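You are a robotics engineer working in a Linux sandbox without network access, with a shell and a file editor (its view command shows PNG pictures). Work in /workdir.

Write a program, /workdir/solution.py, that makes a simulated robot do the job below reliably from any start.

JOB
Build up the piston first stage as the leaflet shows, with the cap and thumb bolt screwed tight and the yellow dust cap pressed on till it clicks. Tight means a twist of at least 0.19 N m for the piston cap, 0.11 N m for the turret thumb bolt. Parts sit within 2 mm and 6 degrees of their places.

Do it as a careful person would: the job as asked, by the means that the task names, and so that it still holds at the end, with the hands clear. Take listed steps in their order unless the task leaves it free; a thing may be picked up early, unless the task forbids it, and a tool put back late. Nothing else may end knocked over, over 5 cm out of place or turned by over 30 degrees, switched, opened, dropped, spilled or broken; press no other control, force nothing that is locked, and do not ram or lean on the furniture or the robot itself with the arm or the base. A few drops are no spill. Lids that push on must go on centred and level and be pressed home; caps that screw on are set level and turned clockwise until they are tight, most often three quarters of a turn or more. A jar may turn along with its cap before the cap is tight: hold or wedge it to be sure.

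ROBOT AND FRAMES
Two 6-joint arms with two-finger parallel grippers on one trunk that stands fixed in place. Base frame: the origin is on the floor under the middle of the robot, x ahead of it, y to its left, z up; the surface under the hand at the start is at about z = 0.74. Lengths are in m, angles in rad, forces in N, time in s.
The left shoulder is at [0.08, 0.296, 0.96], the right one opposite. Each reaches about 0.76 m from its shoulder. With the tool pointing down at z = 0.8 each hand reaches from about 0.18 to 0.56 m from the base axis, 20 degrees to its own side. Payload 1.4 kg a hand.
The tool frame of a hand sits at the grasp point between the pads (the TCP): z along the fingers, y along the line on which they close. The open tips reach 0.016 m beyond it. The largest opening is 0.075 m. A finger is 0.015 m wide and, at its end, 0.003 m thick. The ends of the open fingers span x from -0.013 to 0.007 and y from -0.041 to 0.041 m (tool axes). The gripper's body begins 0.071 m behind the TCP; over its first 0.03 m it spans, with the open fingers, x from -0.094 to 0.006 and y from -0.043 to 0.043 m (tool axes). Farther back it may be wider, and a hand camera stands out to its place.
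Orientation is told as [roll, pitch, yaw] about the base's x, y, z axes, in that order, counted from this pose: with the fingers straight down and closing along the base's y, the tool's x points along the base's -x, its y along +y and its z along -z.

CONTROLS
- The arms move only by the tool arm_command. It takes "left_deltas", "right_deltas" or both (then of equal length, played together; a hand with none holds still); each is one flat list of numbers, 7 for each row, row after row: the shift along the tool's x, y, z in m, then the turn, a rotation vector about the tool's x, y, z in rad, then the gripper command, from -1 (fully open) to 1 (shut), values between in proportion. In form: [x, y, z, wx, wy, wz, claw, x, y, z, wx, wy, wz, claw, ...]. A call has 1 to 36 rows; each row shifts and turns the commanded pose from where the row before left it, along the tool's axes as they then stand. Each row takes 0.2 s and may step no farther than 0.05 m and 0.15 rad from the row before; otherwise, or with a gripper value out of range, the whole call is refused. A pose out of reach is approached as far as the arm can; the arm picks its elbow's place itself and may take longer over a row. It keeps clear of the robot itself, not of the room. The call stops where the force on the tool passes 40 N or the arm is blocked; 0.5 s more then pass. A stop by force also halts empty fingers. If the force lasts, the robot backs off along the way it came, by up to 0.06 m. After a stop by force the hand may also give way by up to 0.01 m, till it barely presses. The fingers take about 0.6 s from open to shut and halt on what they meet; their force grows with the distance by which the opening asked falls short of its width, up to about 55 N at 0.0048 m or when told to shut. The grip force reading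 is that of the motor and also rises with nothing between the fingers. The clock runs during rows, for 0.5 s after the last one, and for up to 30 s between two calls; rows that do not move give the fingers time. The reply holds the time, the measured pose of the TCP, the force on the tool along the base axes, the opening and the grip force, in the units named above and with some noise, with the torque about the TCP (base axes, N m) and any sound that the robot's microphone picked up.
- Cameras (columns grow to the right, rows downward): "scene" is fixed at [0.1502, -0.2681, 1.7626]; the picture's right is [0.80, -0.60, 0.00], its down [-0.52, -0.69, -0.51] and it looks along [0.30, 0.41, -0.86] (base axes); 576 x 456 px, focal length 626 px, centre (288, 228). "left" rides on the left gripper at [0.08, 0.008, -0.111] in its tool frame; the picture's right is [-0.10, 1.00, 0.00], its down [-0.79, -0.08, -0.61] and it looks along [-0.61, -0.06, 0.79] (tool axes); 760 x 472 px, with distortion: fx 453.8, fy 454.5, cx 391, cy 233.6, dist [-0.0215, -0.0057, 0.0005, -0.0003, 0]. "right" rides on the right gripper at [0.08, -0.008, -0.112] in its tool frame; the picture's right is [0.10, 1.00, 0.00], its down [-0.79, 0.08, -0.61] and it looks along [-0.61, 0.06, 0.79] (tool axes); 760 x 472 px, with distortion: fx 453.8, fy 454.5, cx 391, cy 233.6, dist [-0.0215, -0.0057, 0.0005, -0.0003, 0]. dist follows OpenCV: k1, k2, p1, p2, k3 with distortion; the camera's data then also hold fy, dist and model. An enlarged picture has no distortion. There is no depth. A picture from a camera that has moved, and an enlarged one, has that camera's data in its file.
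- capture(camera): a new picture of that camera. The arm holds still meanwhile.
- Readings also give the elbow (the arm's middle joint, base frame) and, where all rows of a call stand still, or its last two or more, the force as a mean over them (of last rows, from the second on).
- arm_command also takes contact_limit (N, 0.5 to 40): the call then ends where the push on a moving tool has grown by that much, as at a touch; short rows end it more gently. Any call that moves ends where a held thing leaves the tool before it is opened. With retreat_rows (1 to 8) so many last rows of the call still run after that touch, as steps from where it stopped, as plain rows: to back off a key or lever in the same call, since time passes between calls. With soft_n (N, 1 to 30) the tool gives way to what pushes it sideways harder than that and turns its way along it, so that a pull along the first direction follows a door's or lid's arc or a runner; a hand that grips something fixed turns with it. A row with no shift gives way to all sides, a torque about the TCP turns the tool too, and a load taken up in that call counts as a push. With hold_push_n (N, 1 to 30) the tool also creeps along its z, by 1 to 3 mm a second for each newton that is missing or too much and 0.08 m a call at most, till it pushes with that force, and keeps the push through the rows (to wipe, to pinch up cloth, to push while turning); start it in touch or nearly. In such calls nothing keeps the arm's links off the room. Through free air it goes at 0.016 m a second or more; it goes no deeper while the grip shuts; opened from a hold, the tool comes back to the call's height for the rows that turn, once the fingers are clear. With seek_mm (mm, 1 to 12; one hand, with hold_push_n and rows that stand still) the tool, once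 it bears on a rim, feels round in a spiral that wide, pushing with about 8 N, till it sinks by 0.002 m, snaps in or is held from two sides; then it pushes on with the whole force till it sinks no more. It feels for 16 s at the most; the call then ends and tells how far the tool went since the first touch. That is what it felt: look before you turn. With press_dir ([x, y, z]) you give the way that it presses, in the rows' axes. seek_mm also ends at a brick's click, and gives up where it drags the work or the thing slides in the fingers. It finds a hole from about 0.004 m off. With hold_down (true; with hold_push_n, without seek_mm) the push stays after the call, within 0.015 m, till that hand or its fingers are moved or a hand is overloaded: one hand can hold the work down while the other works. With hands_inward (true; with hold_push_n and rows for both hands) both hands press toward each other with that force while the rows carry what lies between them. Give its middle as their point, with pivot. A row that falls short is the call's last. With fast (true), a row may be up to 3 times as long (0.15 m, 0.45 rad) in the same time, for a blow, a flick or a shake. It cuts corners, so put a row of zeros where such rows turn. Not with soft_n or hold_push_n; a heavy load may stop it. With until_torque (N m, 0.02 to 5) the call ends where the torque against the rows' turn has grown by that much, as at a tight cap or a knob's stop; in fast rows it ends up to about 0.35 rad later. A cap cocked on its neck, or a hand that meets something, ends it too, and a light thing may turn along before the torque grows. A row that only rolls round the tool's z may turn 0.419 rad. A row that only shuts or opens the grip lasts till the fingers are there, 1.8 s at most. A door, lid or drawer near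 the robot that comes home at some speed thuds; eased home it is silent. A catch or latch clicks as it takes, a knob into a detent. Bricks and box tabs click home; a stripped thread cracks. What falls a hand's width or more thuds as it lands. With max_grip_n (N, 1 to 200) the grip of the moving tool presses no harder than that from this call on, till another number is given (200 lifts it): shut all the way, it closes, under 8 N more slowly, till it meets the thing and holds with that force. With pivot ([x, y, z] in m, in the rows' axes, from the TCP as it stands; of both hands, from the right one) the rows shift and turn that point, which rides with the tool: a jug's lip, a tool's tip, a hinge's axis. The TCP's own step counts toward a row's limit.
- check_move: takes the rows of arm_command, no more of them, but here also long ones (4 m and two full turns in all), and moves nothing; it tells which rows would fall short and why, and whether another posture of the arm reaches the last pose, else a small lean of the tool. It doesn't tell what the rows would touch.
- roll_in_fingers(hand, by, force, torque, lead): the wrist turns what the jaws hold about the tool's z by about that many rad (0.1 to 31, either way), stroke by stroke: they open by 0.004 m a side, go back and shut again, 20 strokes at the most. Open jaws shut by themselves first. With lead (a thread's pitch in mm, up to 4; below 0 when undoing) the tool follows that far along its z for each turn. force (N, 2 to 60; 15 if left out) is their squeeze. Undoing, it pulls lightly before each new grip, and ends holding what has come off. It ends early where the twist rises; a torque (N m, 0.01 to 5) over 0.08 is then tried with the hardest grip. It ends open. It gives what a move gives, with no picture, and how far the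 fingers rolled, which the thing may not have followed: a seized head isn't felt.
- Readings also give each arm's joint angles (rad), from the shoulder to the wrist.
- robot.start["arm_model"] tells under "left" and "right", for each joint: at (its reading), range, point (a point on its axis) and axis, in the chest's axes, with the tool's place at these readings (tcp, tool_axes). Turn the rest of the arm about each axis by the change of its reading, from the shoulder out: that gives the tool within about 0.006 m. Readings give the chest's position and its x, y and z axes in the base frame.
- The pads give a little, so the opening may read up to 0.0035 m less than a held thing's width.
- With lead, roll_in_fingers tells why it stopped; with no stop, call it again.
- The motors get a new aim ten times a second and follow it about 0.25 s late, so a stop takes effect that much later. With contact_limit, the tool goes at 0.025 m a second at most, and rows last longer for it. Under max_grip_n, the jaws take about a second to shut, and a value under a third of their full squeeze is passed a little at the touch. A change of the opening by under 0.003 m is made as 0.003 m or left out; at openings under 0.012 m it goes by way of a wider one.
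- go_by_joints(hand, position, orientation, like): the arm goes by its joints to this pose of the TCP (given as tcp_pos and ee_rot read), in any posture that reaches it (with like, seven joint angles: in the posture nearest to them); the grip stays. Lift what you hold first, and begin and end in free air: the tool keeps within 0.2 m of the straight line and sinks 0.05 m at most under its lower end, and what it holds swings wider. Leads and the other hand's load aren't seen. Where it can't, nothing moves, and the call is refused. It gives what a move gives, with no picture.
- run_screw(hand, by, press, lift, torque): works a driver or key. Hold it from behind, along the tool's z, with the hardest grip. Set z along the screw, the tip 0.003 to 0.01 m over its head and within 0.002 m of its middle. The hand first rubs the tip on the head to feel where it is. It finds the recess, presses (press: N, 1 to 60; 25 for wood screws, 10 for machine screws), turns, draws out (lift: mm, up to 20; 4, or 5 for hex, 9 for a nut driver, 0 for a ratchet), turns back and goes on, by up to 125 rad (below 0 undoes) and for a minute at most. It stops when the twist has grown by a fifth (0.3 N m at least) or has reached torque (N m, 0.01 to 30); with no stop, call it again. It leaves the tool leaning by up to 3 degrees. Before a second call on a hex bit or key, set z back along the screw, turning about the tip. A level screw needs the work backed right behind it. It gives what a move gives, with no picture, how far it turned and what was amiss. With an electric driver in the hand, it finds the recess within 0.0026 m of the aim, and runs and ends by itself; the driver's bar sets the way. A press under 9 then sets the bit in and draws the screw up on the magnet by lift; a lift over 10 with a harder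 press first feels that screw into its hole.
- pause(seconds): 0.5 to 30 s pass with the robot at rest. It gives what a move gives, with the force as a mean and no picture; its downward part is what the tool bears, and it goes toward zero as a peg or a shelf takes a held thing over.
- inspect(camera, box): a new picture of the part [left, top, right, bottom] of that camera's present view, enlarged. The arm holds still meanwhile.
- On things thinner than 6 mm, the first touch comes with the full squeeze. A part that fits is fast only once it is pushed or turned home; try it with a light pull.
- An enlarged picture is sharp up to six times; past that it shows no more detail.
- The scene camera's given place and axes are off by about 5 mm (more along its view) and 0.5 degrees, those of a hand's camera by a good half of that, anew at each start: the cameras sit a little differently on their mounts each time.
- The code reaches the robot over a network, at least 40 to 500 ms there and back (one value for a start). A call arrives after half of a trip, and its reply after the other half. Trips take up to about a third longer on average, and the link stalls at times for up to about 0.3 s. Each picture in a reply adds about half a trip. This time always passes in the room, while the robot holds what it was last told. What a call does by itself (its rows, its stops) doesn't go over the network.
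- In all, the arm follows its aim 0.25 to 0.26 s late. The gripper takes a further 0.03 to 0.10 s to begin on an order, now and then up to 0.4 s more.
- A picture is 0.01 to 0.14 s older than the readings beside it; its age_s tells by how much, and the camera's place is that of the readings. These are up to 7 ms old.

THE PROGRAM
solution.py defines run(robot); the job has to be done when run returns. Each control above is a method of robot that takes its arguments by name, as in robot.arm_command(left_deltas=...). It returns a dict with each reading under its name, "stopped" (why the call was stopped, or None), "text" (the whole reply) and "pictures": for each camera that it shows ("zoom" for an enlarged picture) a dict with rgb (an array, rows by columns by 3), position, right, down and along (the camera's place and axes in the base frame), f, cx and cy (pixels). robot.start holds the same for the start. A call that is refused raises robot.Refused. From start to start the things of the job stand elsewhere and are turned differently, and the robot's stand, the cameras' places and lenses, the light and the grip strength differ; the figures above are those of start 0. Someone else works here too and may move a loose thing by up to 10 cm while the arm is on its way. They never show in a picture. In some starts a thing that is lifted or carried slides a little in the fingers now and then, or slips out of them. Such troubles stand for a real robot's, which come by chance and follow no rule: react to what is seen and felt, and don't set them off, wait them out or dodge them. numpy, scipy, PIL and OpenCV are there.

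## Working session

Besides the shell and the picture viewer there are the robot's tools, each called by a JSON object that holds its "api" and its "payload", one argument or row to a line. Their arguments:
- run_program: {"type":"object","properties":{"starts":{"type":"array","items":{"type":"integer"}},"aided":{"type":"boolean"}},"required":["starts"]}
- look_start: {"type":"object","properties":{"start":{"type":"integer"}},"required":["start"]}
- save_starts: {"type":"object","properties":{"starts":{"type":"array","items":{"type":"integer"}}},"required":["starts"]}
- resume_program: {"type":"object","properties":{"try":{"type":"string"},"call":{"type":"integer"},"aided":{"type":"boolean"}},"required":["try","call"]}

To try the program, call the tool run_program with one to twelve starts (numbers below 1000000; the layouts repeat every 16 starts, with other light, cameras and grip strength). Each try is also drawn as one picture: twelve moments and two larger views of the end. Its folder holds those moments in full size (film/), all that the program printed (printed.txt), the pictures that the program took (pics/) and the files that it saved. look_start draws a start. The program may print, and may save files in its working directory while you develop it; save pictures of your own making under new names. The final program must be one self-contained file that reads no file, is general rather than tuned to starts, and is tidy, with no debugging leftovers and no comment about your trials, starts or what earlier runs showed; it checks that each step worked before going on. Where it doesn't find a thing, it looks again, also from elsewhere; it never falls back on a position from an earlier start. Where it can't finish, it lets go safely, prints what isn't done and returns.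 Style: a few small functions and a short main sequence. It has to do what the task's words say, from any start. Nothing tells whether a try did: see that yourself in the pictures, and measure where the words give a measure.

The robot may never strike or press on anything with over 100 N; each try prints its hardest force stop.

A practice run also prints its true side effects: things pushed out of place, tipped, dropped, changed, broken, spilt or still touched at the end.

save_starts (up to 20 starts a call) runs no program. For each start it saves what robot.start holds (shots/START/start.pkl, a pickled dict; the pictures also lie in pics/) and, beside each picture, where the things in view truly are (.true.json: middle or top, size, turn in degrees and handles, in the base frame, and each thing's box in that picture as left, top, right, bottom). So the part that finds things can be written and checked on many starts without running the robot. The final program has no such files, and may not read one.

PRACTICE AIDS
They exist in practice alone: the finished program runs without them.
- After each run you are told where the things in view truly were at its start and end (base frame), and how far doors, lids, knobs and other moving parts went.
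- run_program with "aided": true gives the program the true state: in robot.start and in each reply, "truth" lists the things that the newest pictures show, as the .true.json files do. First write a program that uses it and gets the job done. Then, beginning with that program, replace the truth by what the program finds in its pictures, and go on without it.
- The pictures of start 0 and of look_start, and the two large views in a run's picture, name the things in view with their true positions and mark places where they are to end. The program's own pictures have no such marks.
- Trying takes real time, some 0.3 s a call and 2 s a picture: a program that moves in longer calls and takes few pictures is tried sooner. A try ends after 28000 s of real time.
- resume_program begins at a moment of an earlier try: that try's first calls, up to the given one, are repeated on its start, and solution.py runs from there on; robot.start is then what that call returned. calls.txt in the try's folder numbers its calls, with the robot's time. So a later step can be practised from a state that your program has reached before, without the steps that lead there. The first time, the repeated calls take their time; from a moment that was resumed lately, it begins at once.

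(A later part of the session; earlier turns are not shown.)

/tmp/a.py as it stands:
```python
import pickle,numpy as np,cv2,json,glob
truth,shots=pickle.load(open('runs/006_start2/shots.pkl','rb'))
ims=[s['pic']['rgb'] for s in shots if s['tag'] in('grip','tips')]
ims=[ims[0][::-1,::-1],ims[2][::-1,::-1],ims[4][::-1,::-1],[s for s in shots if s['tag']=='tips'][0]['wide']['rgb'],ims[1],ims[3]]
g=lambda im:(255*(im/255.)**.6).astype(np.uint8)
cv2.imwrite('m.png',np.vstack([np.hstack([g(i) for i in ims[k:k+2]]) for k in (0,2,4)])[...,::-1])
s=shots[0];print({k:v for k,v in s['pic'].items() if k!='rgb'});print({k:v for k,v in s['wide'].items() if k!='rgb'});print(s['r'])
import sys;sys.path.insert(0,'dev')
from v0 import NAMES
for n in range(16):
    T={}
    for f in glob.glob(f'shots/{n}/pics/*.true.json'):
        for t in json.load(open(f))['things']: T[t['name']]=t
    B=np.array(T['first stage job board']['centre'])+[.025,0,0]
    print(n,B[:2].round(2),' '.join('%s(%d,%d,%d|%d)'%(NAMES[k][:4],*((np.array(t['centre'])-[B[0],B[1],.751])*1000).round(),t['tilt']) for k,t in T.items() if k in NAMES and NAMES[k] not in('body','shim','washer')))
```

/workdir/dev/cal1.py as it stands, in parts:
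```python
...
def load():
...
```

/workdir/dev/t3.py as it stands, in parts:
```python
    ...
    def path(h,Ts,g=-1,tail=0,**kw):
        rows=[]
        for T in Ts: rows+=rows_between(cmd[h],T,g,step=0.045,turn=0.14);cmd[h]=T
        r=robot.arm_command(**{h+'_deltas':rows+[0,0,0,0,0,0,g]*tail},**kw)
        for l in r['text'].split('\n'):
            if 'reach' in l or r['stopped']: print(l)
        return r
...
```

View /workdir/m.png

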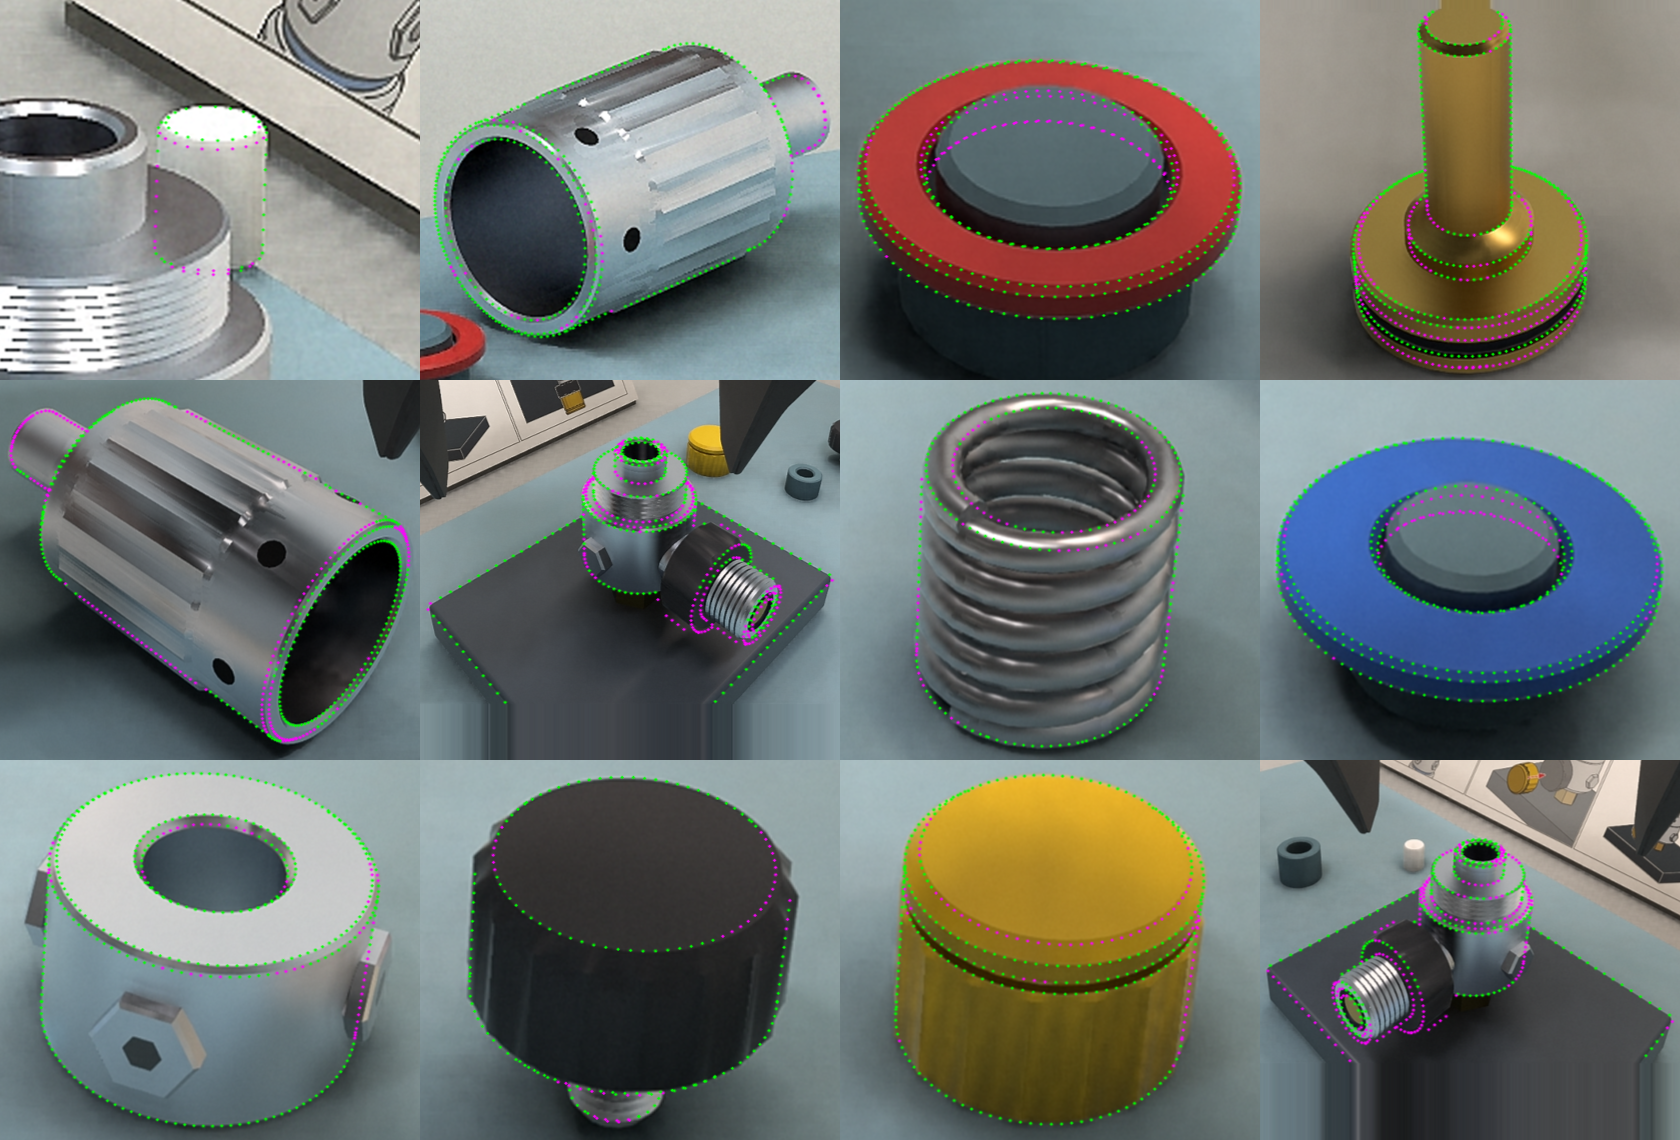

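```bash
cd /workdir; sed -i 's|g=lambda im:(255\*(im/255.)\*\*.6).astype(np.uint8)|g=lambda im:cv2.resize((255*(im/255.)**.6).astype(np.uint8),(760,472))|' /tmp/a.py; python3 /tmp/a.py
```

```text
{'position': array([0.389 , 0.1201, 1.0456]), 'right': array([0.9626, 0.2687, 0.0363]), 'down': array([ 0.1484, -0.6339,  0.759 ]), 'along': array([ 0.2269, -0.7252, -0.65  ]), 'f': 974.4, 'cx': 413.8, 'cy': 506.8, 'age_s': 0.098}
{'position': array([0.389 , 0.12  , 1.0456]), 'right': array([0.9626, 0.2687, 0.036 ]), 'down': array([ 0.1487, -0.6342,  0.7587]), 'along': array([ 0.2266, -0.725 , -0.6503]), 'f': 453.8, 'cx': 391.0, 'cy': 233.6, 'fy': 454.5, 'dist': array([-0.0215, -0.0057,  0.0005, -0.0003,  0.    ]), 'model': 'radial', 'age_s': 0.088}
{'stopped': None, 'time_s': 6.1, 'left_tcp_pos': [0.4193, 0.0235, 0.9521], 'left_ee_rot': [0.017, -0.206, -1.208], 'left_wrist_force': [-4.8, 3.9, -2.2], 'left_mean force': [-3.5, 2.34, -1.1], 'left_wrist_torque': [-0.01, -0.07, 0.03], 'left_grip_width': 0.075, 'left_finger_force': 0.0, 'left_joint angles': [0.672, 0.735, 0.0, 0.915, 1.306, 1.482, -0.525], 'left_elbow': [0.214, 0.1769, 1.156], 'right_tcp_pos': [0.275, -0.3782, 0.9714], 'right_ee_rot': [0.005, 0.004, -0.009], 'right_wrist_force': [-1.1, 0.4, -0.9], 'right_mean force': [-1.19, 0.46, -0.49], 'right_wrist_torque': [0.01, 0.0, -0.02], 'right_grip_width': 0.075, 'right_finger_force': 0.0, 'right_joint angles': [-0.297, 0.0, 0.0, 1.861, 1.286, 1.567, -0.288], 'right_elbow': [0.0792, -0.3059, 1.2242], "left joints allow a turn about the tool's z of": [1.396, -2.618], 'chest position': [0.0001, -0.0001, 0.96], 'chest axes': [[1.0, 0.0, 0.0], [0.0, 1.0, 0.0], [0.0, 0.0, 1.0]]}
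0 [0.53 0.07] seat(-173,43,-3|0) spri(94,250,14|0) pist(-84,103,22|0) turr(-140,-21,11|0) cap(-80,271,21|90) bolt(103,172,12|0) dust(80,-203,10|0)
1 [ 0.38 -0.08] seat(-7,172,8|0) spri(-75,126,14|0) pist(-157,-119,22|0) turr(91,-225,11|0) cap(-163,140,21|90) bolt(70,-273,12|0) dust(-125,-15,10|0)
2 [ 0.43 -0.03] seat(109,158,8|0) spri(-120,-26,14|0) pist(-74,369,11|180) turr(-62,-244,11|0) cap(-30,228,21|90) bolt(-4,-181,12|0) dust(52,-120,10|0)
3 [0.53 0.02] seat(112,121,8|0) spri(-194,71,2|90) pist(-113,69,22|0) turr(-113,-260,11|0) cap(92,28,21|90) bolt(-25,188,12|0) dust(-112,-79,10|0)
4 [ 0.43 -0.03] seat(-118,230,8|0) spri(-70,146,14|0) pist(68,241,22|0) turr(-175,-33,7|28) cap(-134,50,21|90) bolt(104,187,12|0) dust(-161,-208,10|0)
5 [0.43 0.07] seat(-24,237,8|0) spri(-86,89,14|0) pist(-162,256,22|0) turr(-125,-44,11|0) cap(-165,95,21|91) bolt(-136,-264,12|0) dust(55,-188,10|0)
6 [ 0.48 -0.03] seat(108,56,8|0) spri(-195,224,2|90) pist(-63,247,22|0) turr(83,-124,11|0) cap(99,197,21|90) bolt(-153,-228,12|0) dust(-129,-26,10|0)
7 [ 0.43 -0.08] seat(57,305,-3|0) spri(94,150,14|0) pist(100,263,22|0) turr(-87,-37,11|0) cap(-101,78,21|90) bolt(-51,-223,12|0) dust(97,76,10|0)
8 [ 0.43 -0.08] seat(-44,189,8|0) spri(94,157,14|0) pist(83,216,22|0) turr(-139,55,11|0) cap(-89,324,10|90) bolt(-150,-247,12|0) dust(-70,103,10|0)Traceback (most recent call last):
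  File "/tmp/a.py", line 14, in <module>
    B=np.array(T['first stage job board']['centre'])+[.025,0,0]
               ~^^^^^^^^^^^^^^^^^^^^^^^^^
KeyError: 'first stage job board'
```

View /workdir/m.png

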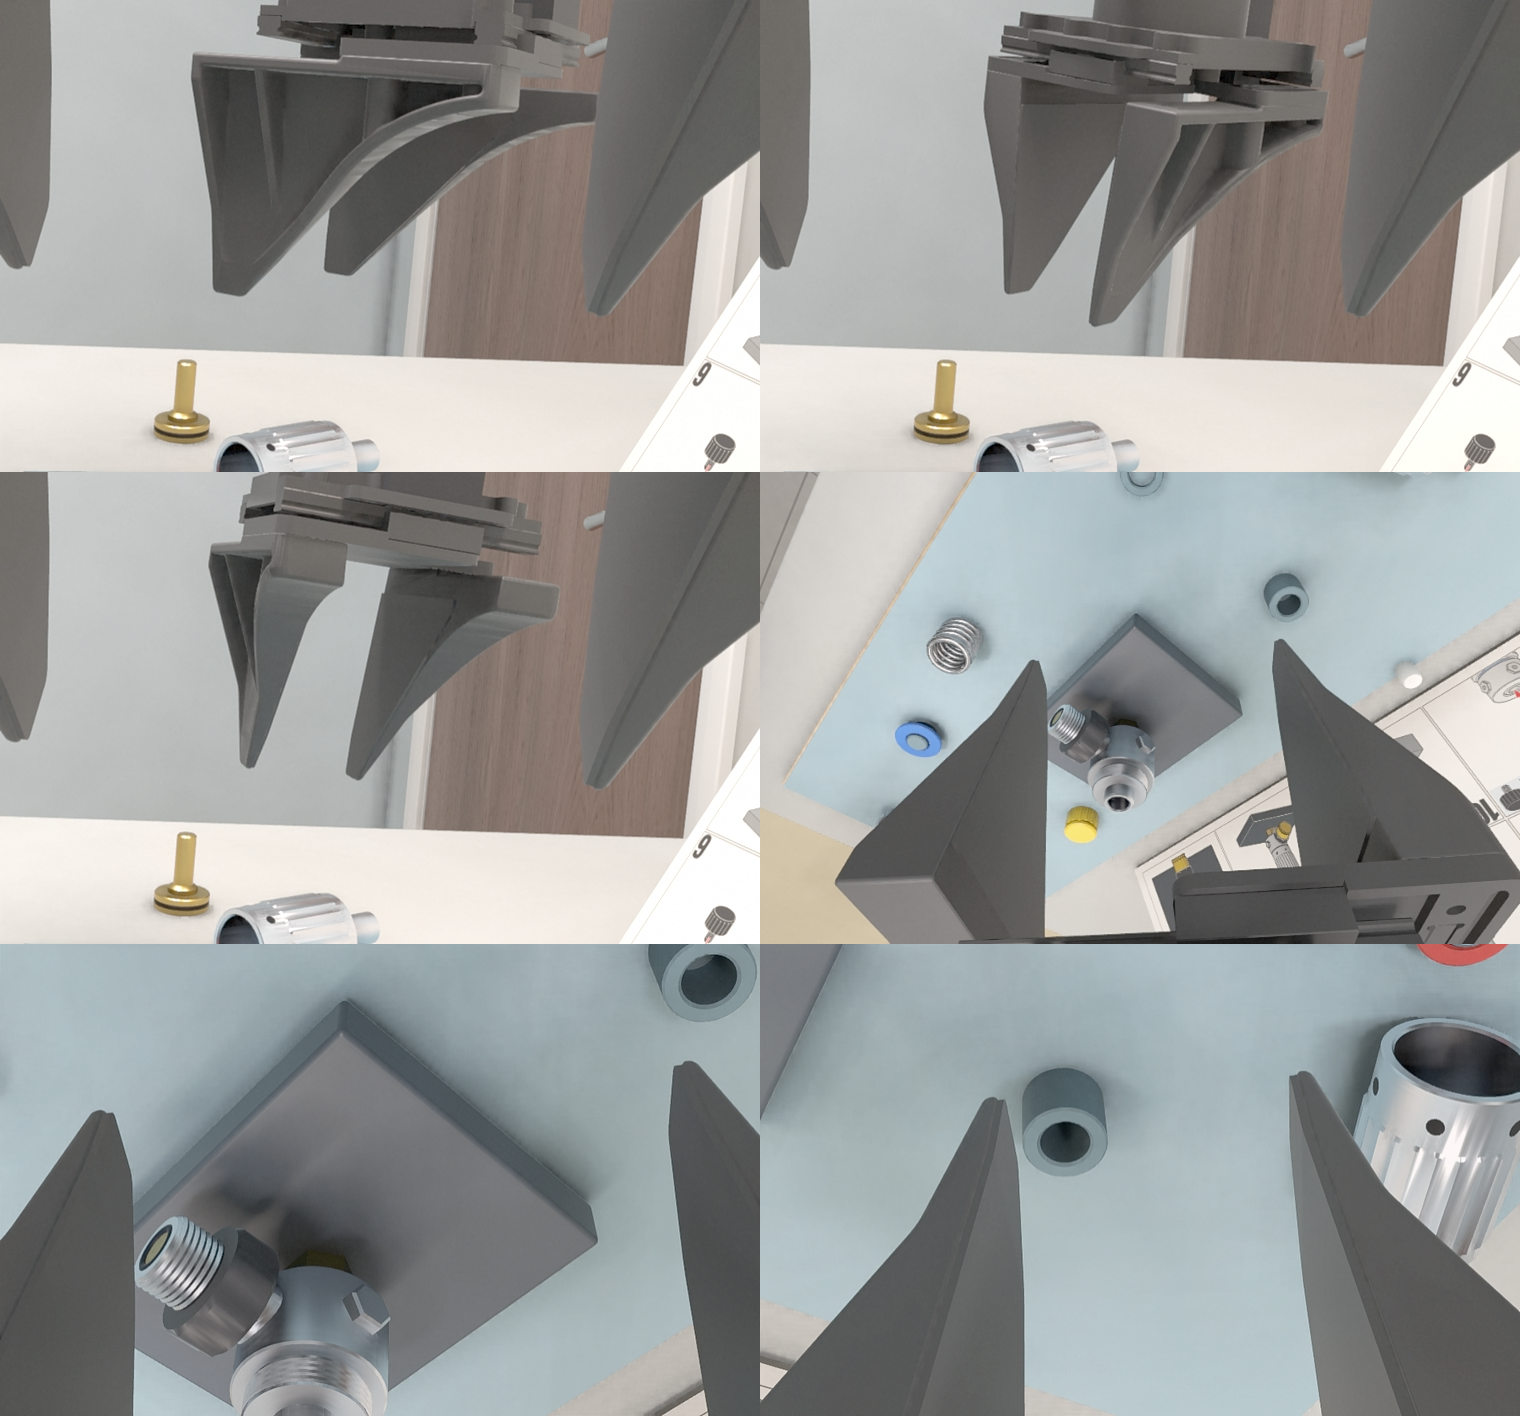

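```bash
mkdir -p /workdir/dev/src; cd /workdir/dev/src
cat > a_geom.py <<'E'
"""Builds up the piston first stage: seat, shim, spring, piston, cap, washer, turret, thumb bolt, dust cap.

Poses are 4 x 4 matrices in the site frame: its origin lies on the job board under the body's axis, the inlet
points along -x. Things are found by fitting the outlines of their known shapes to the edges in a picture.
"""
from dataclasses import dataclass

import cv2
import numpy as np
from numpy.linalg import inv, norm
from scipy.optimize import least_squares
from scipy.spatial.transform import Rotation

MM, DEG = 0.001, np.pi / 180
X, Y, Z = np.eye(3)


class Trouble(Exception):
    """A step did not work."""


# ---------------------------------------------------------------- geometry

def rot(vector):
    return cv2.Rodrigues(np.array(vector, float))[0]


def frame(axes=np.eye(3), origin=(0, 0, 0)):
    pose = np.eye(4)
    pose[:3, :3], pose[:3, 3] = axes, origin
    return pose


def shift(vector):
    return frame(origin=vector)


def turn(vector, about=(0, 0, 0)):
    return frame(rot(vector), about - rot(vector) @ about)


def rotvec(pose):
    return Rotation.from_matrix(pose[:3, :3]).as_rotvec()


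def apply(pose, points):
    return points @ pose[:3, :3].T + pose[:3, 3]


def unit(vectors):
    return vectors / (norm(vectors, axis=-1, keepdims=True) + 1e-12)


def swing(start, end):
    """The shortest turn that takes one direction into another."""
    axis = np.cross(start, end)
    return unit(axis) * np.arctan2(norm(axis), start @ end)


def polyline(corners, step, weight):
    """Outline points along a chain of corners: place, direction and weight of each."""
    rows = []
    for a, b in zip(corners, corners[1:]):
        count = max(1, int(norm(b - a) / step))
        share = (np.arange(count)[:, None] + 0.5) / count
        rows.append(np.c_[a + share * (b - a), np.tile([*unit(b - a), weight], (count, 1))])
    return np.vstack(rows)


# ---------------------------------------------------------------- solids

class Section:
    """The signed distance to a polygon that is given in mm."""

    def __init__(self, corners, cell):
        corners = np.array(corners, float)
        self.cell, self.low, self.high = cell * MM, (corners.min(0) - 6) * MM, (corners.max(0) + 6) * MM
        filled = np.zeros(((self.high - self.low) / self.cell + 2).astype(int)[::-1], np.uint8)
        cv2.fillPoly(filled, [np.round((corners * MM - self.low) / self.cell).astype(np.int32)], 1)
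        outer, inner = (cv2.distanceTransform(mask, cv2.DIST_L2, 5) for mask in (1 - filled, filled))
        self.grid = (outer - inner + filled) * self.cell

    def distance(self, u, v):
        near_u, near_v = np.clip(u, self.low[0], self.high[0]), np.clip(v, self.low[1], self.high[1])
        column, row = ((w - low) / self.cell + 0.5 for w, low in zip((near_u, near_v), self.low))
        return self.grid[row.astype(int), column.astype(int)] + np.hypot(u - near_u, v - near_v)


class Turned:
    """A solid of revolution. Its section runs anticlockwise as (radius, height, how plainly that rim shows)."""

    def __init__(self, *corners):
        table = np.array([(*corner, 1)[:3] for corner in corners], float)
        self.corners, self.weights = table[:, :2] * MM, table[:, 2]
        self.radius, self.height = self.corners.max(0)
        self.section = Section(np.c_[np.where(table[:, 0] > 0, table[:, 0], -3), table[:, 1]], 0.1)

    def distance(self, points):
        return self.section.distance(np.hypot(points[..., 0], points[..., 1]), points[..., 2])

    def outline(self, eye, step):
        rows, sides = [], np.roll(self.corners, -1, 0) - self.corners
        for k, ((r, z), (dr, dz)) in enumerate(zip(self.corners, sides)):
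            if r == 0:
                continue
            angle = np.linspace(0, 2 * np.pi, max(10, int(2 * np.pi * r / step)), endpoint=False)
            c, s, zero = np.cos(angle), np.sin(angle), 0 * angle
            before, after = (b * (eye[0] * c + eye[1] * s - r) > a * (eye[2] - z) for a, b in sides[[k - 1, k]])
            convex = sides[k - 1, 0] * dz > sides[k - 1, 1] * dr
            weight = np.where(before & after, self.weights[k], (before != after) & convex)
            rows.append(np.c_[r * c, r * s, z + zero, -s, c, zero, weight])
            grazing = (r + dr / dz * (eye[2] - z)) / np.hypot(*eye[:2]) if dz > 1.4 * MM else 1
            if abs(grazing) < 1:
                for a in np.arctan2(eye[1], eye[0]) + np.arccos(grazing) * np.array([1, -1]):
                    rows.append(polyline(np.array([[r, 0, z], [r + dr, 0, z + dz]]) @ rot(a * Z).T, step, 1))
        return np.vstack(rows)


class Block:
    """A box between two corners that are given in mm; its outline is the rim of its top."""

    def __init__(self, low, high, weight=0):
        self.low, self.high, self.weight = np.array(low) * MM, np.array(high) * MM, weight

    def distance(self, points):
        beyond = np.maximum(self.low - points, points - self.high)
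        return norm(np.maximum(beyond, 0), axis=-1) + np.minimum(beyond.max(-1), 0)

    def outline(self, eye, step):
        (x0, y0, _), (x1, y1, z) = self.low, self.high
        corners = np.array([[x0, y0, z], [x1, y0, z], [x1, y1, z], [x0, y1, z], [x0, y0, z]])
        return polyline(corners, 2 * step, self.weight)


class Gripper:
    """A hand in its tool frame: two flat fingers, and balls for the palm, the wrist and the camera."""

    SIDE = np.array([(7, 16), (-4, 16), (-25, -15), (-38, -30), (-54, -39), (-94, -44), (-94, -58), (14, -58),
                     (8, -12)])
    SECTION = Section(SIDE, 0.5)
    EDGE = np.array([(-25, 0, -15), (-4, 0, 16), (7, 0, 16), (7, 3, 16), (8, 9, -12), (13, 24, -48)]) * MM
    BALLS = np.array([(-68, 22, -85, 28), (-68, -22, -85, 28), (-16, 22, -85, 28), (-16, -22, -85, 28),
                      (-44, 0, -130, 40), (-44, 0, -180, 42), (-44, 0, -235, 45), (40, 0, -135, 18),
                      (91, 0, -125, 17)]) * MM

    def __init__(self, gap):
        self.gap = gap

    @staticmethod
    def thickness(z):
        return np.interp(z, [-58 * MM, -12 * MM, 16 * MM], [28 * MM, 9.5 * MM, 3 * MM])

    def distance(self, points):
        x, y, z = np.moveaxis(points, -1, 0)
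        across = np.abs(y) - self.gap / 2
        fingers = np.maximum(self.SECTION.distance(x, z), np.maximum(-across, across - self.thickness(z)))
        return np.min([fingers] + [norm(points - ball[:3], axis=-1) - ball[3] for ball in self.BALLS], axis=0)

    def outline(self, eye, step):
        return np.vstack([polyline((self.EDGE + self.gap / 2 * Y) * [1, side, 1], step, 1) for side in (1, -1)])

    def probes(self):
        """Balls (x, y, z, radius) that stand for the hand where its room is checked."""
        rim = np.insert(np.vstack([self.SIDE, self.SIDE[:1], [(-30, -45)]]), 1, 0, axis=1) * MM
        x, _, z = np.vstack([rim, polyline(rim, 8 * MM, 0)[:, :3]]).T
        faces = [np.c_[x, side * (self.gap / 2 + depth), z, 0 * x]
                 for side in (1, -1) for depth in (0 * z, self.thickness(z))]
        return np.vstack(faces + [self.BALLS])


@dataclass(eq=False)
class Thing:
    """A solid at a pose."""
    solid: object
    pose: np.ndarray

    def distance(self, points):
        return self.solid.distance(apply(inv(self.pose), points))


def ring(outer, inner, height, bevel, inner_bevel):
    return Turned((inner + inner_bevel, 0), (outer - bevel, 0, 0), (outer, bevel), (outer, height - bevel),
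                  (outer - bevel, height), (inner + inner_bevel, height), (inner, height - inner_bevel),
                  (inner, inner_bevel))


E
cat > b_shapes.py <<'E'
# ---------------------------------------------------------------- the things of the job

SHAPES = {
    'seat': Turned((0, 0), (5.2, 0), (6, .8), (6, 15.2), (5.2, 16), (0, 16)),
    'shim': ring(14.4, 9.4, 3, .5, .3),
    'spring': Turned((10.5, .5, 0), (11.8, 0, 0), (13.1, .5, 0), (13.6, 1.8, 0), (13.6, 26.2, 0), (13.1, 27.5, 0),
                     (11.8, 28, 0), (10.5, 27.5, 0), (10, 26.2, 0), (10, 1.8, 0)),
    'piston': Turned((0, 0), (4.8, 0), (5.8, 1), (5.8, 30.5, .3), (8.5, 33.5), (8.5, 36), (15.5, 36, .5), (16.25, 36.7),
                     (16.25, 39), (16.25, 42), (16.25, 44.2), (15.4, 45), (2.8, 45), (2.8, 40, 0), (0, 40)),
    'cap': Turned((17.5, 0), (20.2, 0), (21, .8), (21, 15, 0), (21.3, 17, 0), (21.3, 50, 0), (21, 52, 0), (21, 55),
                  (19, 57), (7.5, 57, .5), (7.5, 81.2), (6.7, 82), (4.5, 82), (4.5, 70, 0), (0, 70), (0, 50),
                  (17, 50, 0), (17, .5, 0)),
    'washer': ring(17, 8.3, 3, .5, .6),
    'turret': ring(18.5, 8.25, 22, .8, .8),
    'bolt': Turned((0, 0), (3.2, 0, .5), (3.9, .8, .5), (3.9, 11, .3), (12, 11, .3), (12.9, 12, .3), (12.9, 23.5, 0),
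                   (11.5, 25), (0, 25)),
    'dust': Turned((11.8, 0), (14.2, 0), (14.2, 15.5, .5), (14.2, 16.8), (14.2, 18.7), (12.9, 20), (0, 20), (0, 16),
                   (11.8, 16, 0)),
    'body': Turned((0, 36), (16.5, 36, 0), (20, 39.5), (20, 67), (19, 68), (16.25, 68, .3), (16.25, 77.7, 0), (16, 78),
                   (8.75, 78, .5), (8.75, 85.2), (8, 86), (7.3, 86), (6.4, 85.1), (6.4, 50, 0), (0, 50)),
    'inlet': Turned((0, 18), (9, 18, 0), (9, 24, 0), (16, 24, 0), (17.8, 26, 0), (17.8, 36, 0), (16, 38, .3),
                    (11.3, 38, .3), (11.3, 51.5, 0), (10, 53, .5), (7.7, 53), (5.5, 53), (0, 53)),
}
INLET = frame(rot(-90 * DEG * Y), 50 * MM * Z)
PLATE = Thing(Block((-49.5, -64.7, 0), (49.5, 64.7, 19.1), 0.5), frame())
BOARD = Thing(Block((-165, -280, -11), (115, 280, 0), 0.3), frame())
TABLE = Thing(Block((-900, -900, -200), (900, 900, -11)), frame())
LEAFLET = Thing(Block((0, -320, -50), (200, 320, 310)), frame(rot(24 * DEG * Y), (0.136, 0, -0.011)))
BODY = [Thing(SHAPES['body'], frame()), Thing(SHAPES['inlet'], INLET), PLATE]


E
cat > c_vision.py <<'E'
# ---------------------------------------------------------------- pictures

def camera_pose(picture):
    axes = Rotation.from_matrix(np.c_[picture['right'], picture['down'], picture['along']]).as_matrix()
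    return frame(axes, picture['position'])


class View:
    """An enlarged picture, the pose of its camera and the hands that may hide something in it."""

    def __init__(self, picture, pose, hands):
        self.rgb, self.pose, self.hands = picture['rgb'], pose, hands
        self.focal, self.centre = picture['f'], np.array([picture['cx'], picture['cy']]) - 0.5
        self.size = np.array(self.rgb.shape[1::-1])
        smooth = cv2.GaussianBlur(16 * np.sqrt(self.rgb.astype(np.float32) + 8), (0, 0), 1.1)
        self.slopes = [cv2.Sobel(smooth, cv2.CV_32F, k, 1 - k, scale=1 / 8) for k in (1, 0)]
        self.maps = {}

    def pixels(self, points):
        local = apply(inv(self.pose), points)
        return self.centre + self.focal * local[..., :2] / np.maximum(local[..., 2:], 0.01)

    def scale(self, point):
        """Pixels per metre at a point."""
        return self.focal / max(apply(inv(self.pose), point)[2], 0.05)

    def sees(self, points, things):
        pixels = self.pixels(points)
        seen = ((pixels > 3) & (pixels < self.size - 4)).all(-1)
        rays = unit(self.pose[:3, 3] - points)
        steps = np.linspace(0.7, 15, 56) ** 2 * MM
        steps = steps[steps < norm(self.pose[:3, 3] - points.mean(0)) - 0.04, None]
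        for thing in [*things, *self.hands]:
            if thing.distance(points.mean(0) + rays.mean(0) * steps).min() < np.ptp(points, axis=0).max():
                seen[seen] = thing.distance(points[seen, None] + rays[seen, None] * steps).min(1) > -0.1 * MM
        return seen

    def outline(self, things, others=(), spacing=6):
        """The visible outline of things: place, direction and weight of its points."""
        rows = []
        for thing in things:
            local = thing.solid.outline(apply(inv(thing.pose), self.pose[:3, 3]),
                                        spacing / self.scale(thing.pose[:3, 3]))
            local = local[local[:, 6] > 0]
            rows.append(np.c_[apply(thing.pose, local[:, :3]), local[:, 3:6] @ thing.pose[:3, :3].T, local[:, 6]])
        rows = np.vstack(rows)
        return rows[self.sees(rows[:, :3], [*things, *others])]

    def normals(self, points, directions):
        pixels = self.pixels(points)
        return pixels, unit(self.pixels(points + 1e-4 * directions) - pixels)[:, ::-1] * [1, -1]

    def nearest_edges(self, pixels, normals, width):
        """For each pixel, how far along its normal the likeliest edge lies, and how likely that is."""
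        steps = np.arange(-int(3 * width) - 2, int(3 * width) + 3)
        where = (pixels[:, None] + steps[:, None] * normals[:, None]).astype(np.float32)
        gx, gy = (cv2.remap(slope, where, None, cv2.INTER_LINEAR) for slope in self.slopes)
        nx, ny = normals.T[:, :, None, None]
        across, along = norm(gx * nx + gy * ny, axis=2), norm(gx * ny - gy * nx, axis=2)
        a, b, c = across[:, :-2], across[:, 1:-1], across[:, 2:]
        power = np.maximum(b - 2 * along[:, 1:-1] - 0.6, 0) * (b >= a) * (b > c)
        offset = steps[1:-1] + 0.5 * (a - c) / np.minimum(a - 2 * b + c, -1e-6) * (power > 0)
        likely = power / (power + 2) * np.exp(-0.5 * (offset / width) ** 2)
        best = np.arange(len(pixels)), likely.argmax(1)
        return offset[best], likely[best]

    def edge_maps(self, cell):
        """Edge strength in eight directions, over cells of that many pixels."""
        if cell not in self.maps:
            gx, gy = self.slopes
            xx, xy, yy = (gx * gx).sum(2), (gx * gy).sum(2), (gy * gy).sum(2)
            power = np.maximum(np.sqrt(np.hypot(xx - yy, 2 * xy)) - 0.8, 0)
            angle = np.arctan2(2 * xy, xx - yy)
            maps = []
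            for k in range(8):
                edges = power / (power + 2) * np.maximum(np.cos(angle - k * np.pi / 4), 0) ** 3
                edges = cv2.dilate(edges.astype(np.float32), np.ones((cell | 1, cell | 1), np.uint8))
                edges = cv2.resize(edges, None, fx=1 / cell, fy=1 / cell, interpolation=cv2.INTER_AREA)
                maps.append(np.pad(edges - 0.5 * cv2.blur(edges, (9, 9)), 1))
            self.maps[cell] = np.array(maps)
        return self.maps[cell]


def move(things, motion):
    for thing in things:
        thing.pose = motion @ thing.pose


def search(view, things, others, reach, level=False):
    """The shift, across the view or else level, that best lays the things' outline on edges, and its score."""
    rows = view.outline(things, others)
    rows = rows[::1 + len(rows) // 160]
    if len(rows) < 10:
        return frame(), 0
    scale = view.scale(things[0].pose[:3, 3])
    cell = int(np.clip(reach * scale / 20, 2, 12))
    maps, steps = view.edge_maps(cell), np.arange(-reach, reach, cell / scale)
    shifts = np.stack(np.meshgrid(steps, steps), -1).reshape(-1, 2) @ (frame() if level else view.pose)[:3, :2].T
    _, normals = view.normals(rows[:, :3], rows[:, 3:6])
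    layer = np.round(np.arctan2(normals[:, 1], normals[:, 0]) * 8 / np.pi).astype(int) % 8
    cells = (view.pixels(rows[:, :3] + shifts[:, None]) + 0.5) / cell + 1
    cells = np.clip(cells, 0, np.array(maps.shape[:0:-1]) - 1).astype(int)
    scores = maps[layer, cells[..., 1], cells[..., 0]] @ rows[:, 6] / rows[:, 6].sum()
    return shift(shifts[scores.argmax()]), scores.max()


def fit(views, things, others, slack, width=8):
    """The motion, within about slack (3 shifts, 3 turns), that lays the things' outline on the views' edges.

    Also gives the share of the outline that then lies on an edge.
    """
    centre, slack, state = things[0].pose[:3, 3], np.array(slack), np.zeros(6)
    motion, score = frame(), 0
    for k, width in enumerate(np.r_[np.geomspace(width, 1.2, 8), 1.2]):
        if k % 4 == 0 and k < 8:
            moved = [Thing(thing.solid, motion @ thing.pose) for thing in things]
            outlines, origin = [view.outline(moved, others) for view in views], inv(motion)
        normal, target, found, total = np.diag(slack ** -2.0), -state / slack ** 2, 0, 0
        for view, rows in zip(views, outlines):
            if len(rows) < 10:
                continue
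            points = apply(motion @ origin, rows[:, :3])
            pixels, normals = view.normals(points, rows[:, 3:6] @ (motion @ origin)[:3, :3].T)
            offset, likely = view.nearest_edges(pixels, normals, width)
            slope = np.stack([((view.pixels(points + 1e-5 * axis) - pixels) * normals).sum(1) * 1e5
                              for axis in (X, Y, Z)], 1)
            slope = np.c_[slope, np.cross(points - centre - state[:3], slope)]
            weight = likely * rows[:, 6] / (2 * width) ** 2
            normal, target = normal + slope.T @ (weight[:, None] * slope), target + slope.T @ (weight * offset)
            found, total = found + likely @ rows[:, 6], total + rows[:, 6].sum()
        state += np.linalg.solve(normal, target)
        motion, score = shift(state[:3]) @ turn(state[3:], centre), found / max(total, 15)
    return motion, score


def register(view, things, others, reach, tilt):
    """Corrects the view's camera pose by things whose places are known."""
    view.pose = inv(search(view, things, others, reach)[0]) @ view.pose
    for width in (np.clip(reach * view.scale(things[0].pose[:3, 3]) / 5, 5, 20), 4):
        motion, score = fit([view], things, others, [reach] * 3 + [tilt] * 3, width)
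        view.pose = inv(motion) @ view.pose
    return score


E
cat > /workdir/dev/lib.py <<'E'
# dev helper: loads the source pieces into this namespace
import glob,pickle,sys,os,time,json
for _f in sorted(glob.glob('/workdir/dev/src/[a-y]_*.py')): exec(compile(open(_f).read(),_f,'exec'))
np.set_printoptions(precision=2,suppress=True,linewidth=200)
exec(open('/workdir/dev/draw.py').read())
NAMES = {'valve seat': 'seat', 'spring shim': 'shim', 'main spring': 'spring', 'piston': 'piston', 'swivel washer': 'washer', 'port turret': 'turret', 'piston cap': 'cap', 'turret thumb bolt': 'bolt', 'inlet dust cap': 'dust', 'first stage body': 'body'}
E
cat > /workdir/dev/draw.py <<'E'
def draw(view, groups, others=(), scale=1, gamma=0.75):
    im = cv2.resize((255*(view.rgb/255.)**gamma).astype(np.uint8), None, fx=scale, fy=scale, interpolation=cv2.INTER_CUBIC)
    allt=[t for g in groups for t in g]
    for g in groups:
        rows = view.outline(g, [t for t in allt if t not in g]+list(others))
        if len(rows)<2: continue
        uv, n = view.normals(rows[:,:3], rows[:,3:6]); _, ok = view.nearest_edges(uv, n, 1.2)
        for (u, v), o in zip((uv + .5) * scale - .5, ok):
            cv2.circle(im, (int(u * 16), int(v * 16)), 14, (0, 255, 0) if o > .25 else (255, 0, 255), -1, cv2.LINE_AA, 4)
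    return im
def upright(view, im): return np.ascontiguousarray(im[::-1, ::-1]) if view.pose[2,1]>0 else im
def crop(v,g,others=(),W=420,H=380,text=''):
    rows=v.outline(g,others)
    uv=v.pixels(rows[:,:3]) if len(rows)>2 else v.pixels(g[0].pose[:3,3]+np.eye(3)*.02)
    c=(uv.min(0)+uv.max(0))/2;k=min(W/(np.ptp(uv[:,0])+30),H/(np.ptp(uv[:,1])+30),3)
    im=upright(v,cv2.getRectSubPix(draw(v,[g],others,k),(W,H),tuple(map(float,c*k))))
    return label(im,text)
def label(im,text):
    for c,t in(((0,0,0),3),((255,255,0),1)): cv2.putText(im,text,(4,16),0,.5,c,t,cv2.LINE_AA)
    return im
def sheet(ims,cols,name='/workdir/m.png',size=None):
    ims=list(ims);size=size or ims[0].shape[1::-1]
    ims=[cv2.resize(i,size,interpolation=cv2.INTER_AREA) for i in ims]
    while len(ims)%cols: ims.append(ims[0]*0)
    cv2.imwrite(name,np.vstack([np.hstack(ims[i:i+cols]) for i in range(0,len(ims),cols)])[...,::-1])
E
cat > /workdir/dev/fing.py <<'E'
# finger edge model from the start pictures
import sys;sys.path.insert(0,'/workdir/dev')
from lib import *
DOWN=np.diag([-1.,1,-1])
V=[]
for n in range(16):
    s=pickle.load(open(f'/workdir/shots/{n}/start.pkl','rb'))
    for h in('left','right'):
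        p=dict(s['pictures'][h]);T=frame(Rotation.from_euler('xyz',s[h+'_ee_rot']).as_matrix()@DOWN,s[h+'_tcp_pos'])
        K=np.array([[p['f'],0,p['cx']-.5],[0,p['fy'],p['cy']-.5],[0,0,1]]);K2=K.copy();K2[1,1]=p['f']
        p['rgb']=cv2.undistort(p['rgb'],K,p['dist'],None,K2)
        V.append((View(p,inv(T)@camera_pose(p),[]),s[h+'_grip_width']))
        if n<3: print(h,V[-1][0].pose[:3,3]*1000,p['f'],p['cx'],p['cy'])
nom=[v.pose.copy() for v,g in V]
Gripper.distance=lambda self,p:np.ones(p.shape[:-1])
E=Gripper.EDGE.copy()
free=[(0,0),(0,2),(1,0),(1,2),(2,0),(3,1),(3,2),(2,2),(4,1),(4,2),(5,1),(5,2)]
for it,w in enumerate([6,4,3,2,2,1.5,1.2,1.2]):
    N=len(free);H=np.eye(N)/(3*MM)**2;b=np.array([E[f]-Gripper.EDGE[f] for f in free])/(3*MM)**2;out=[]
    for (v,g),P in zip(V,nom):
        v.pose=P;G=Thing(Gripper(g),frame())
        m,_=search(v,[G],[],.012);G.pose=m
        m2,sc=fit([v],[G],[],[.004]*3+[.006]*3,max(w,3));G.pose=m2@G.pose;out.append(np.r_[G.pose[:3,3]*1000,rotvec(G.pose)*1000,sc])
        rows=[]
        for side in(1,-1):
            C=(Gripper.EDGE+g/2*Y)*[1,side,1]
            for k in range(5):
                n=max(2,int(norm(C[k+1]-C[k])/.0012))
                for t in (np.arange(n)+.5)/n: rows.append([*(C[k]+t*(C[k+1]-C[k])),*unit(C[k+1]-C[k]),k,t,side])
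        rows=np.array(rows);pts=apply(G.pose,rows[:,:3]);uv,nn=v.normals(pts,rows[:,3:6]);e,l=v.nearest_edges(uv,nn,w)
        S=np.stack([((v.pixels(pts+1e-5*a)-uv)*nn).sum(1)*1e5 for a in(X,Y,Z)],1);Jp=np.c_[S,np.cross(pts,S)]
        Js=np.stack([S[:,a]*(rows[:,8] if a==1 else 1)*((rows[:,6]==k)*(1-rows[:,7])+(rows[:,6]==k-1)*rows[:,7]) for k,a in free],1)
        W=l/w**2;pr=np.array([.003]*3+[.006]*3)**-2.;x=np.r_[G.pose[:3,3],rotvec(G.pose)]
        A=Jp.T@(W[:,None]*Jp)+np.diag(pr);C=Jp.T@(W[:,None]*Js)
        H+=Js.T@(W[:,None]*Js)-C.T@np.linalg.solve(A,C);b+=Js.T@(W*e)-C.T@np.linalg.solve(A,Jp.T@(W*e)-pr*x)
        v.G=G
    x=np.linalg.solve(H,b)
    for f,d in zip(free,x): Gripper.EDGE[f]+=d
    out=np.array(out);print(it,out.mean(0),out.std(0))
print(Gripper.EDGE*1000);print(out[:,-1])
sheet([draw(v,[[v.G]],scale=2)[250:750,330:1230] for v,g in V[:4]],2)
E
cd /workdir; python3 dev/fing.py
```

```text
left [  80.06    7.58 -111.62] 453.8 391.0 233.6
right [  79.39   -8.47 -112.43] 453.8 391.0 233.6
left [  80.59    7.62 -111.7 ] 453.8 391.0 233.6
right [  80.25   -8.41 -112.15] 453.8 391.0 233.6
left [  80.14    7.6  -111.7 ] 453.8 391.0 233.6
right [  79.64   -7.83 -112.21] 453.8 391.0 233.6
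0 [-3.19  0.26 -2.34  0.26  2.59 -0.19  0.49] [2.85 2.02 2.64 1.28 0.37 0.93 0.04]
1 [-0.81  0.27 -0.5   0.27  4.06 -0.27  0.8 ] [2.76 2.01 2.72 3.32 1.82 1.56 0.05]
2 [-1.07  0.27 -0.56  0.43  2.69 -0.3   0.84] [2.76 2.01 2.73 4.45 2.86 1.51 0.05]
3 [-1.    0.27 -0.53  0.45  0.36 -0.31  0.85] [2.76 2.01 2.74 4.65 2.95 1.5  0.05]
4 [-0.88  0.27 -0.62  0.48  0.59 -0.3   0.83] [2.75 2.01 2.74 4.61 2.98 1.5  0.05]
5 [-0.82  0.27 -0.62  0.48  0.33 -0.3   0.83] [2.75 2.01 2.74 4.68 2.97 1.5  0.05]
6 [-0.74  0.27 -0.69  0.47  0.51 -0.3   0.82] [2.75 2.01 2.73 4.59 2.86 1.52 0.04]
7 [-0.66  0.27 -0.73  0.48  0.71 -0.3   0.81] [2.75 2.01 2.73 4.57 2.88 1.51 0.04]
[[-26.71   0.   -13.71]
 [ -5.7    0.    14.29]
 [  5.79   0.    14.56]
 [  7.     2.3   14.03]
 [  8.     6.57 -14.23]
 [ 13.    21.75 -64.52]]
[0.78 0.86 0.82 0.85 0.83 0.81 0.77 0.87 0.81 0.81 0.85 0.79 0.73 0.83 0.83 0.85 0.88 0.84 0.79 0.87 0.82 0.78 0.8  0.83 0.78 0.83 0.84 0.81 0.7  0.84 0.69 0.79]
```

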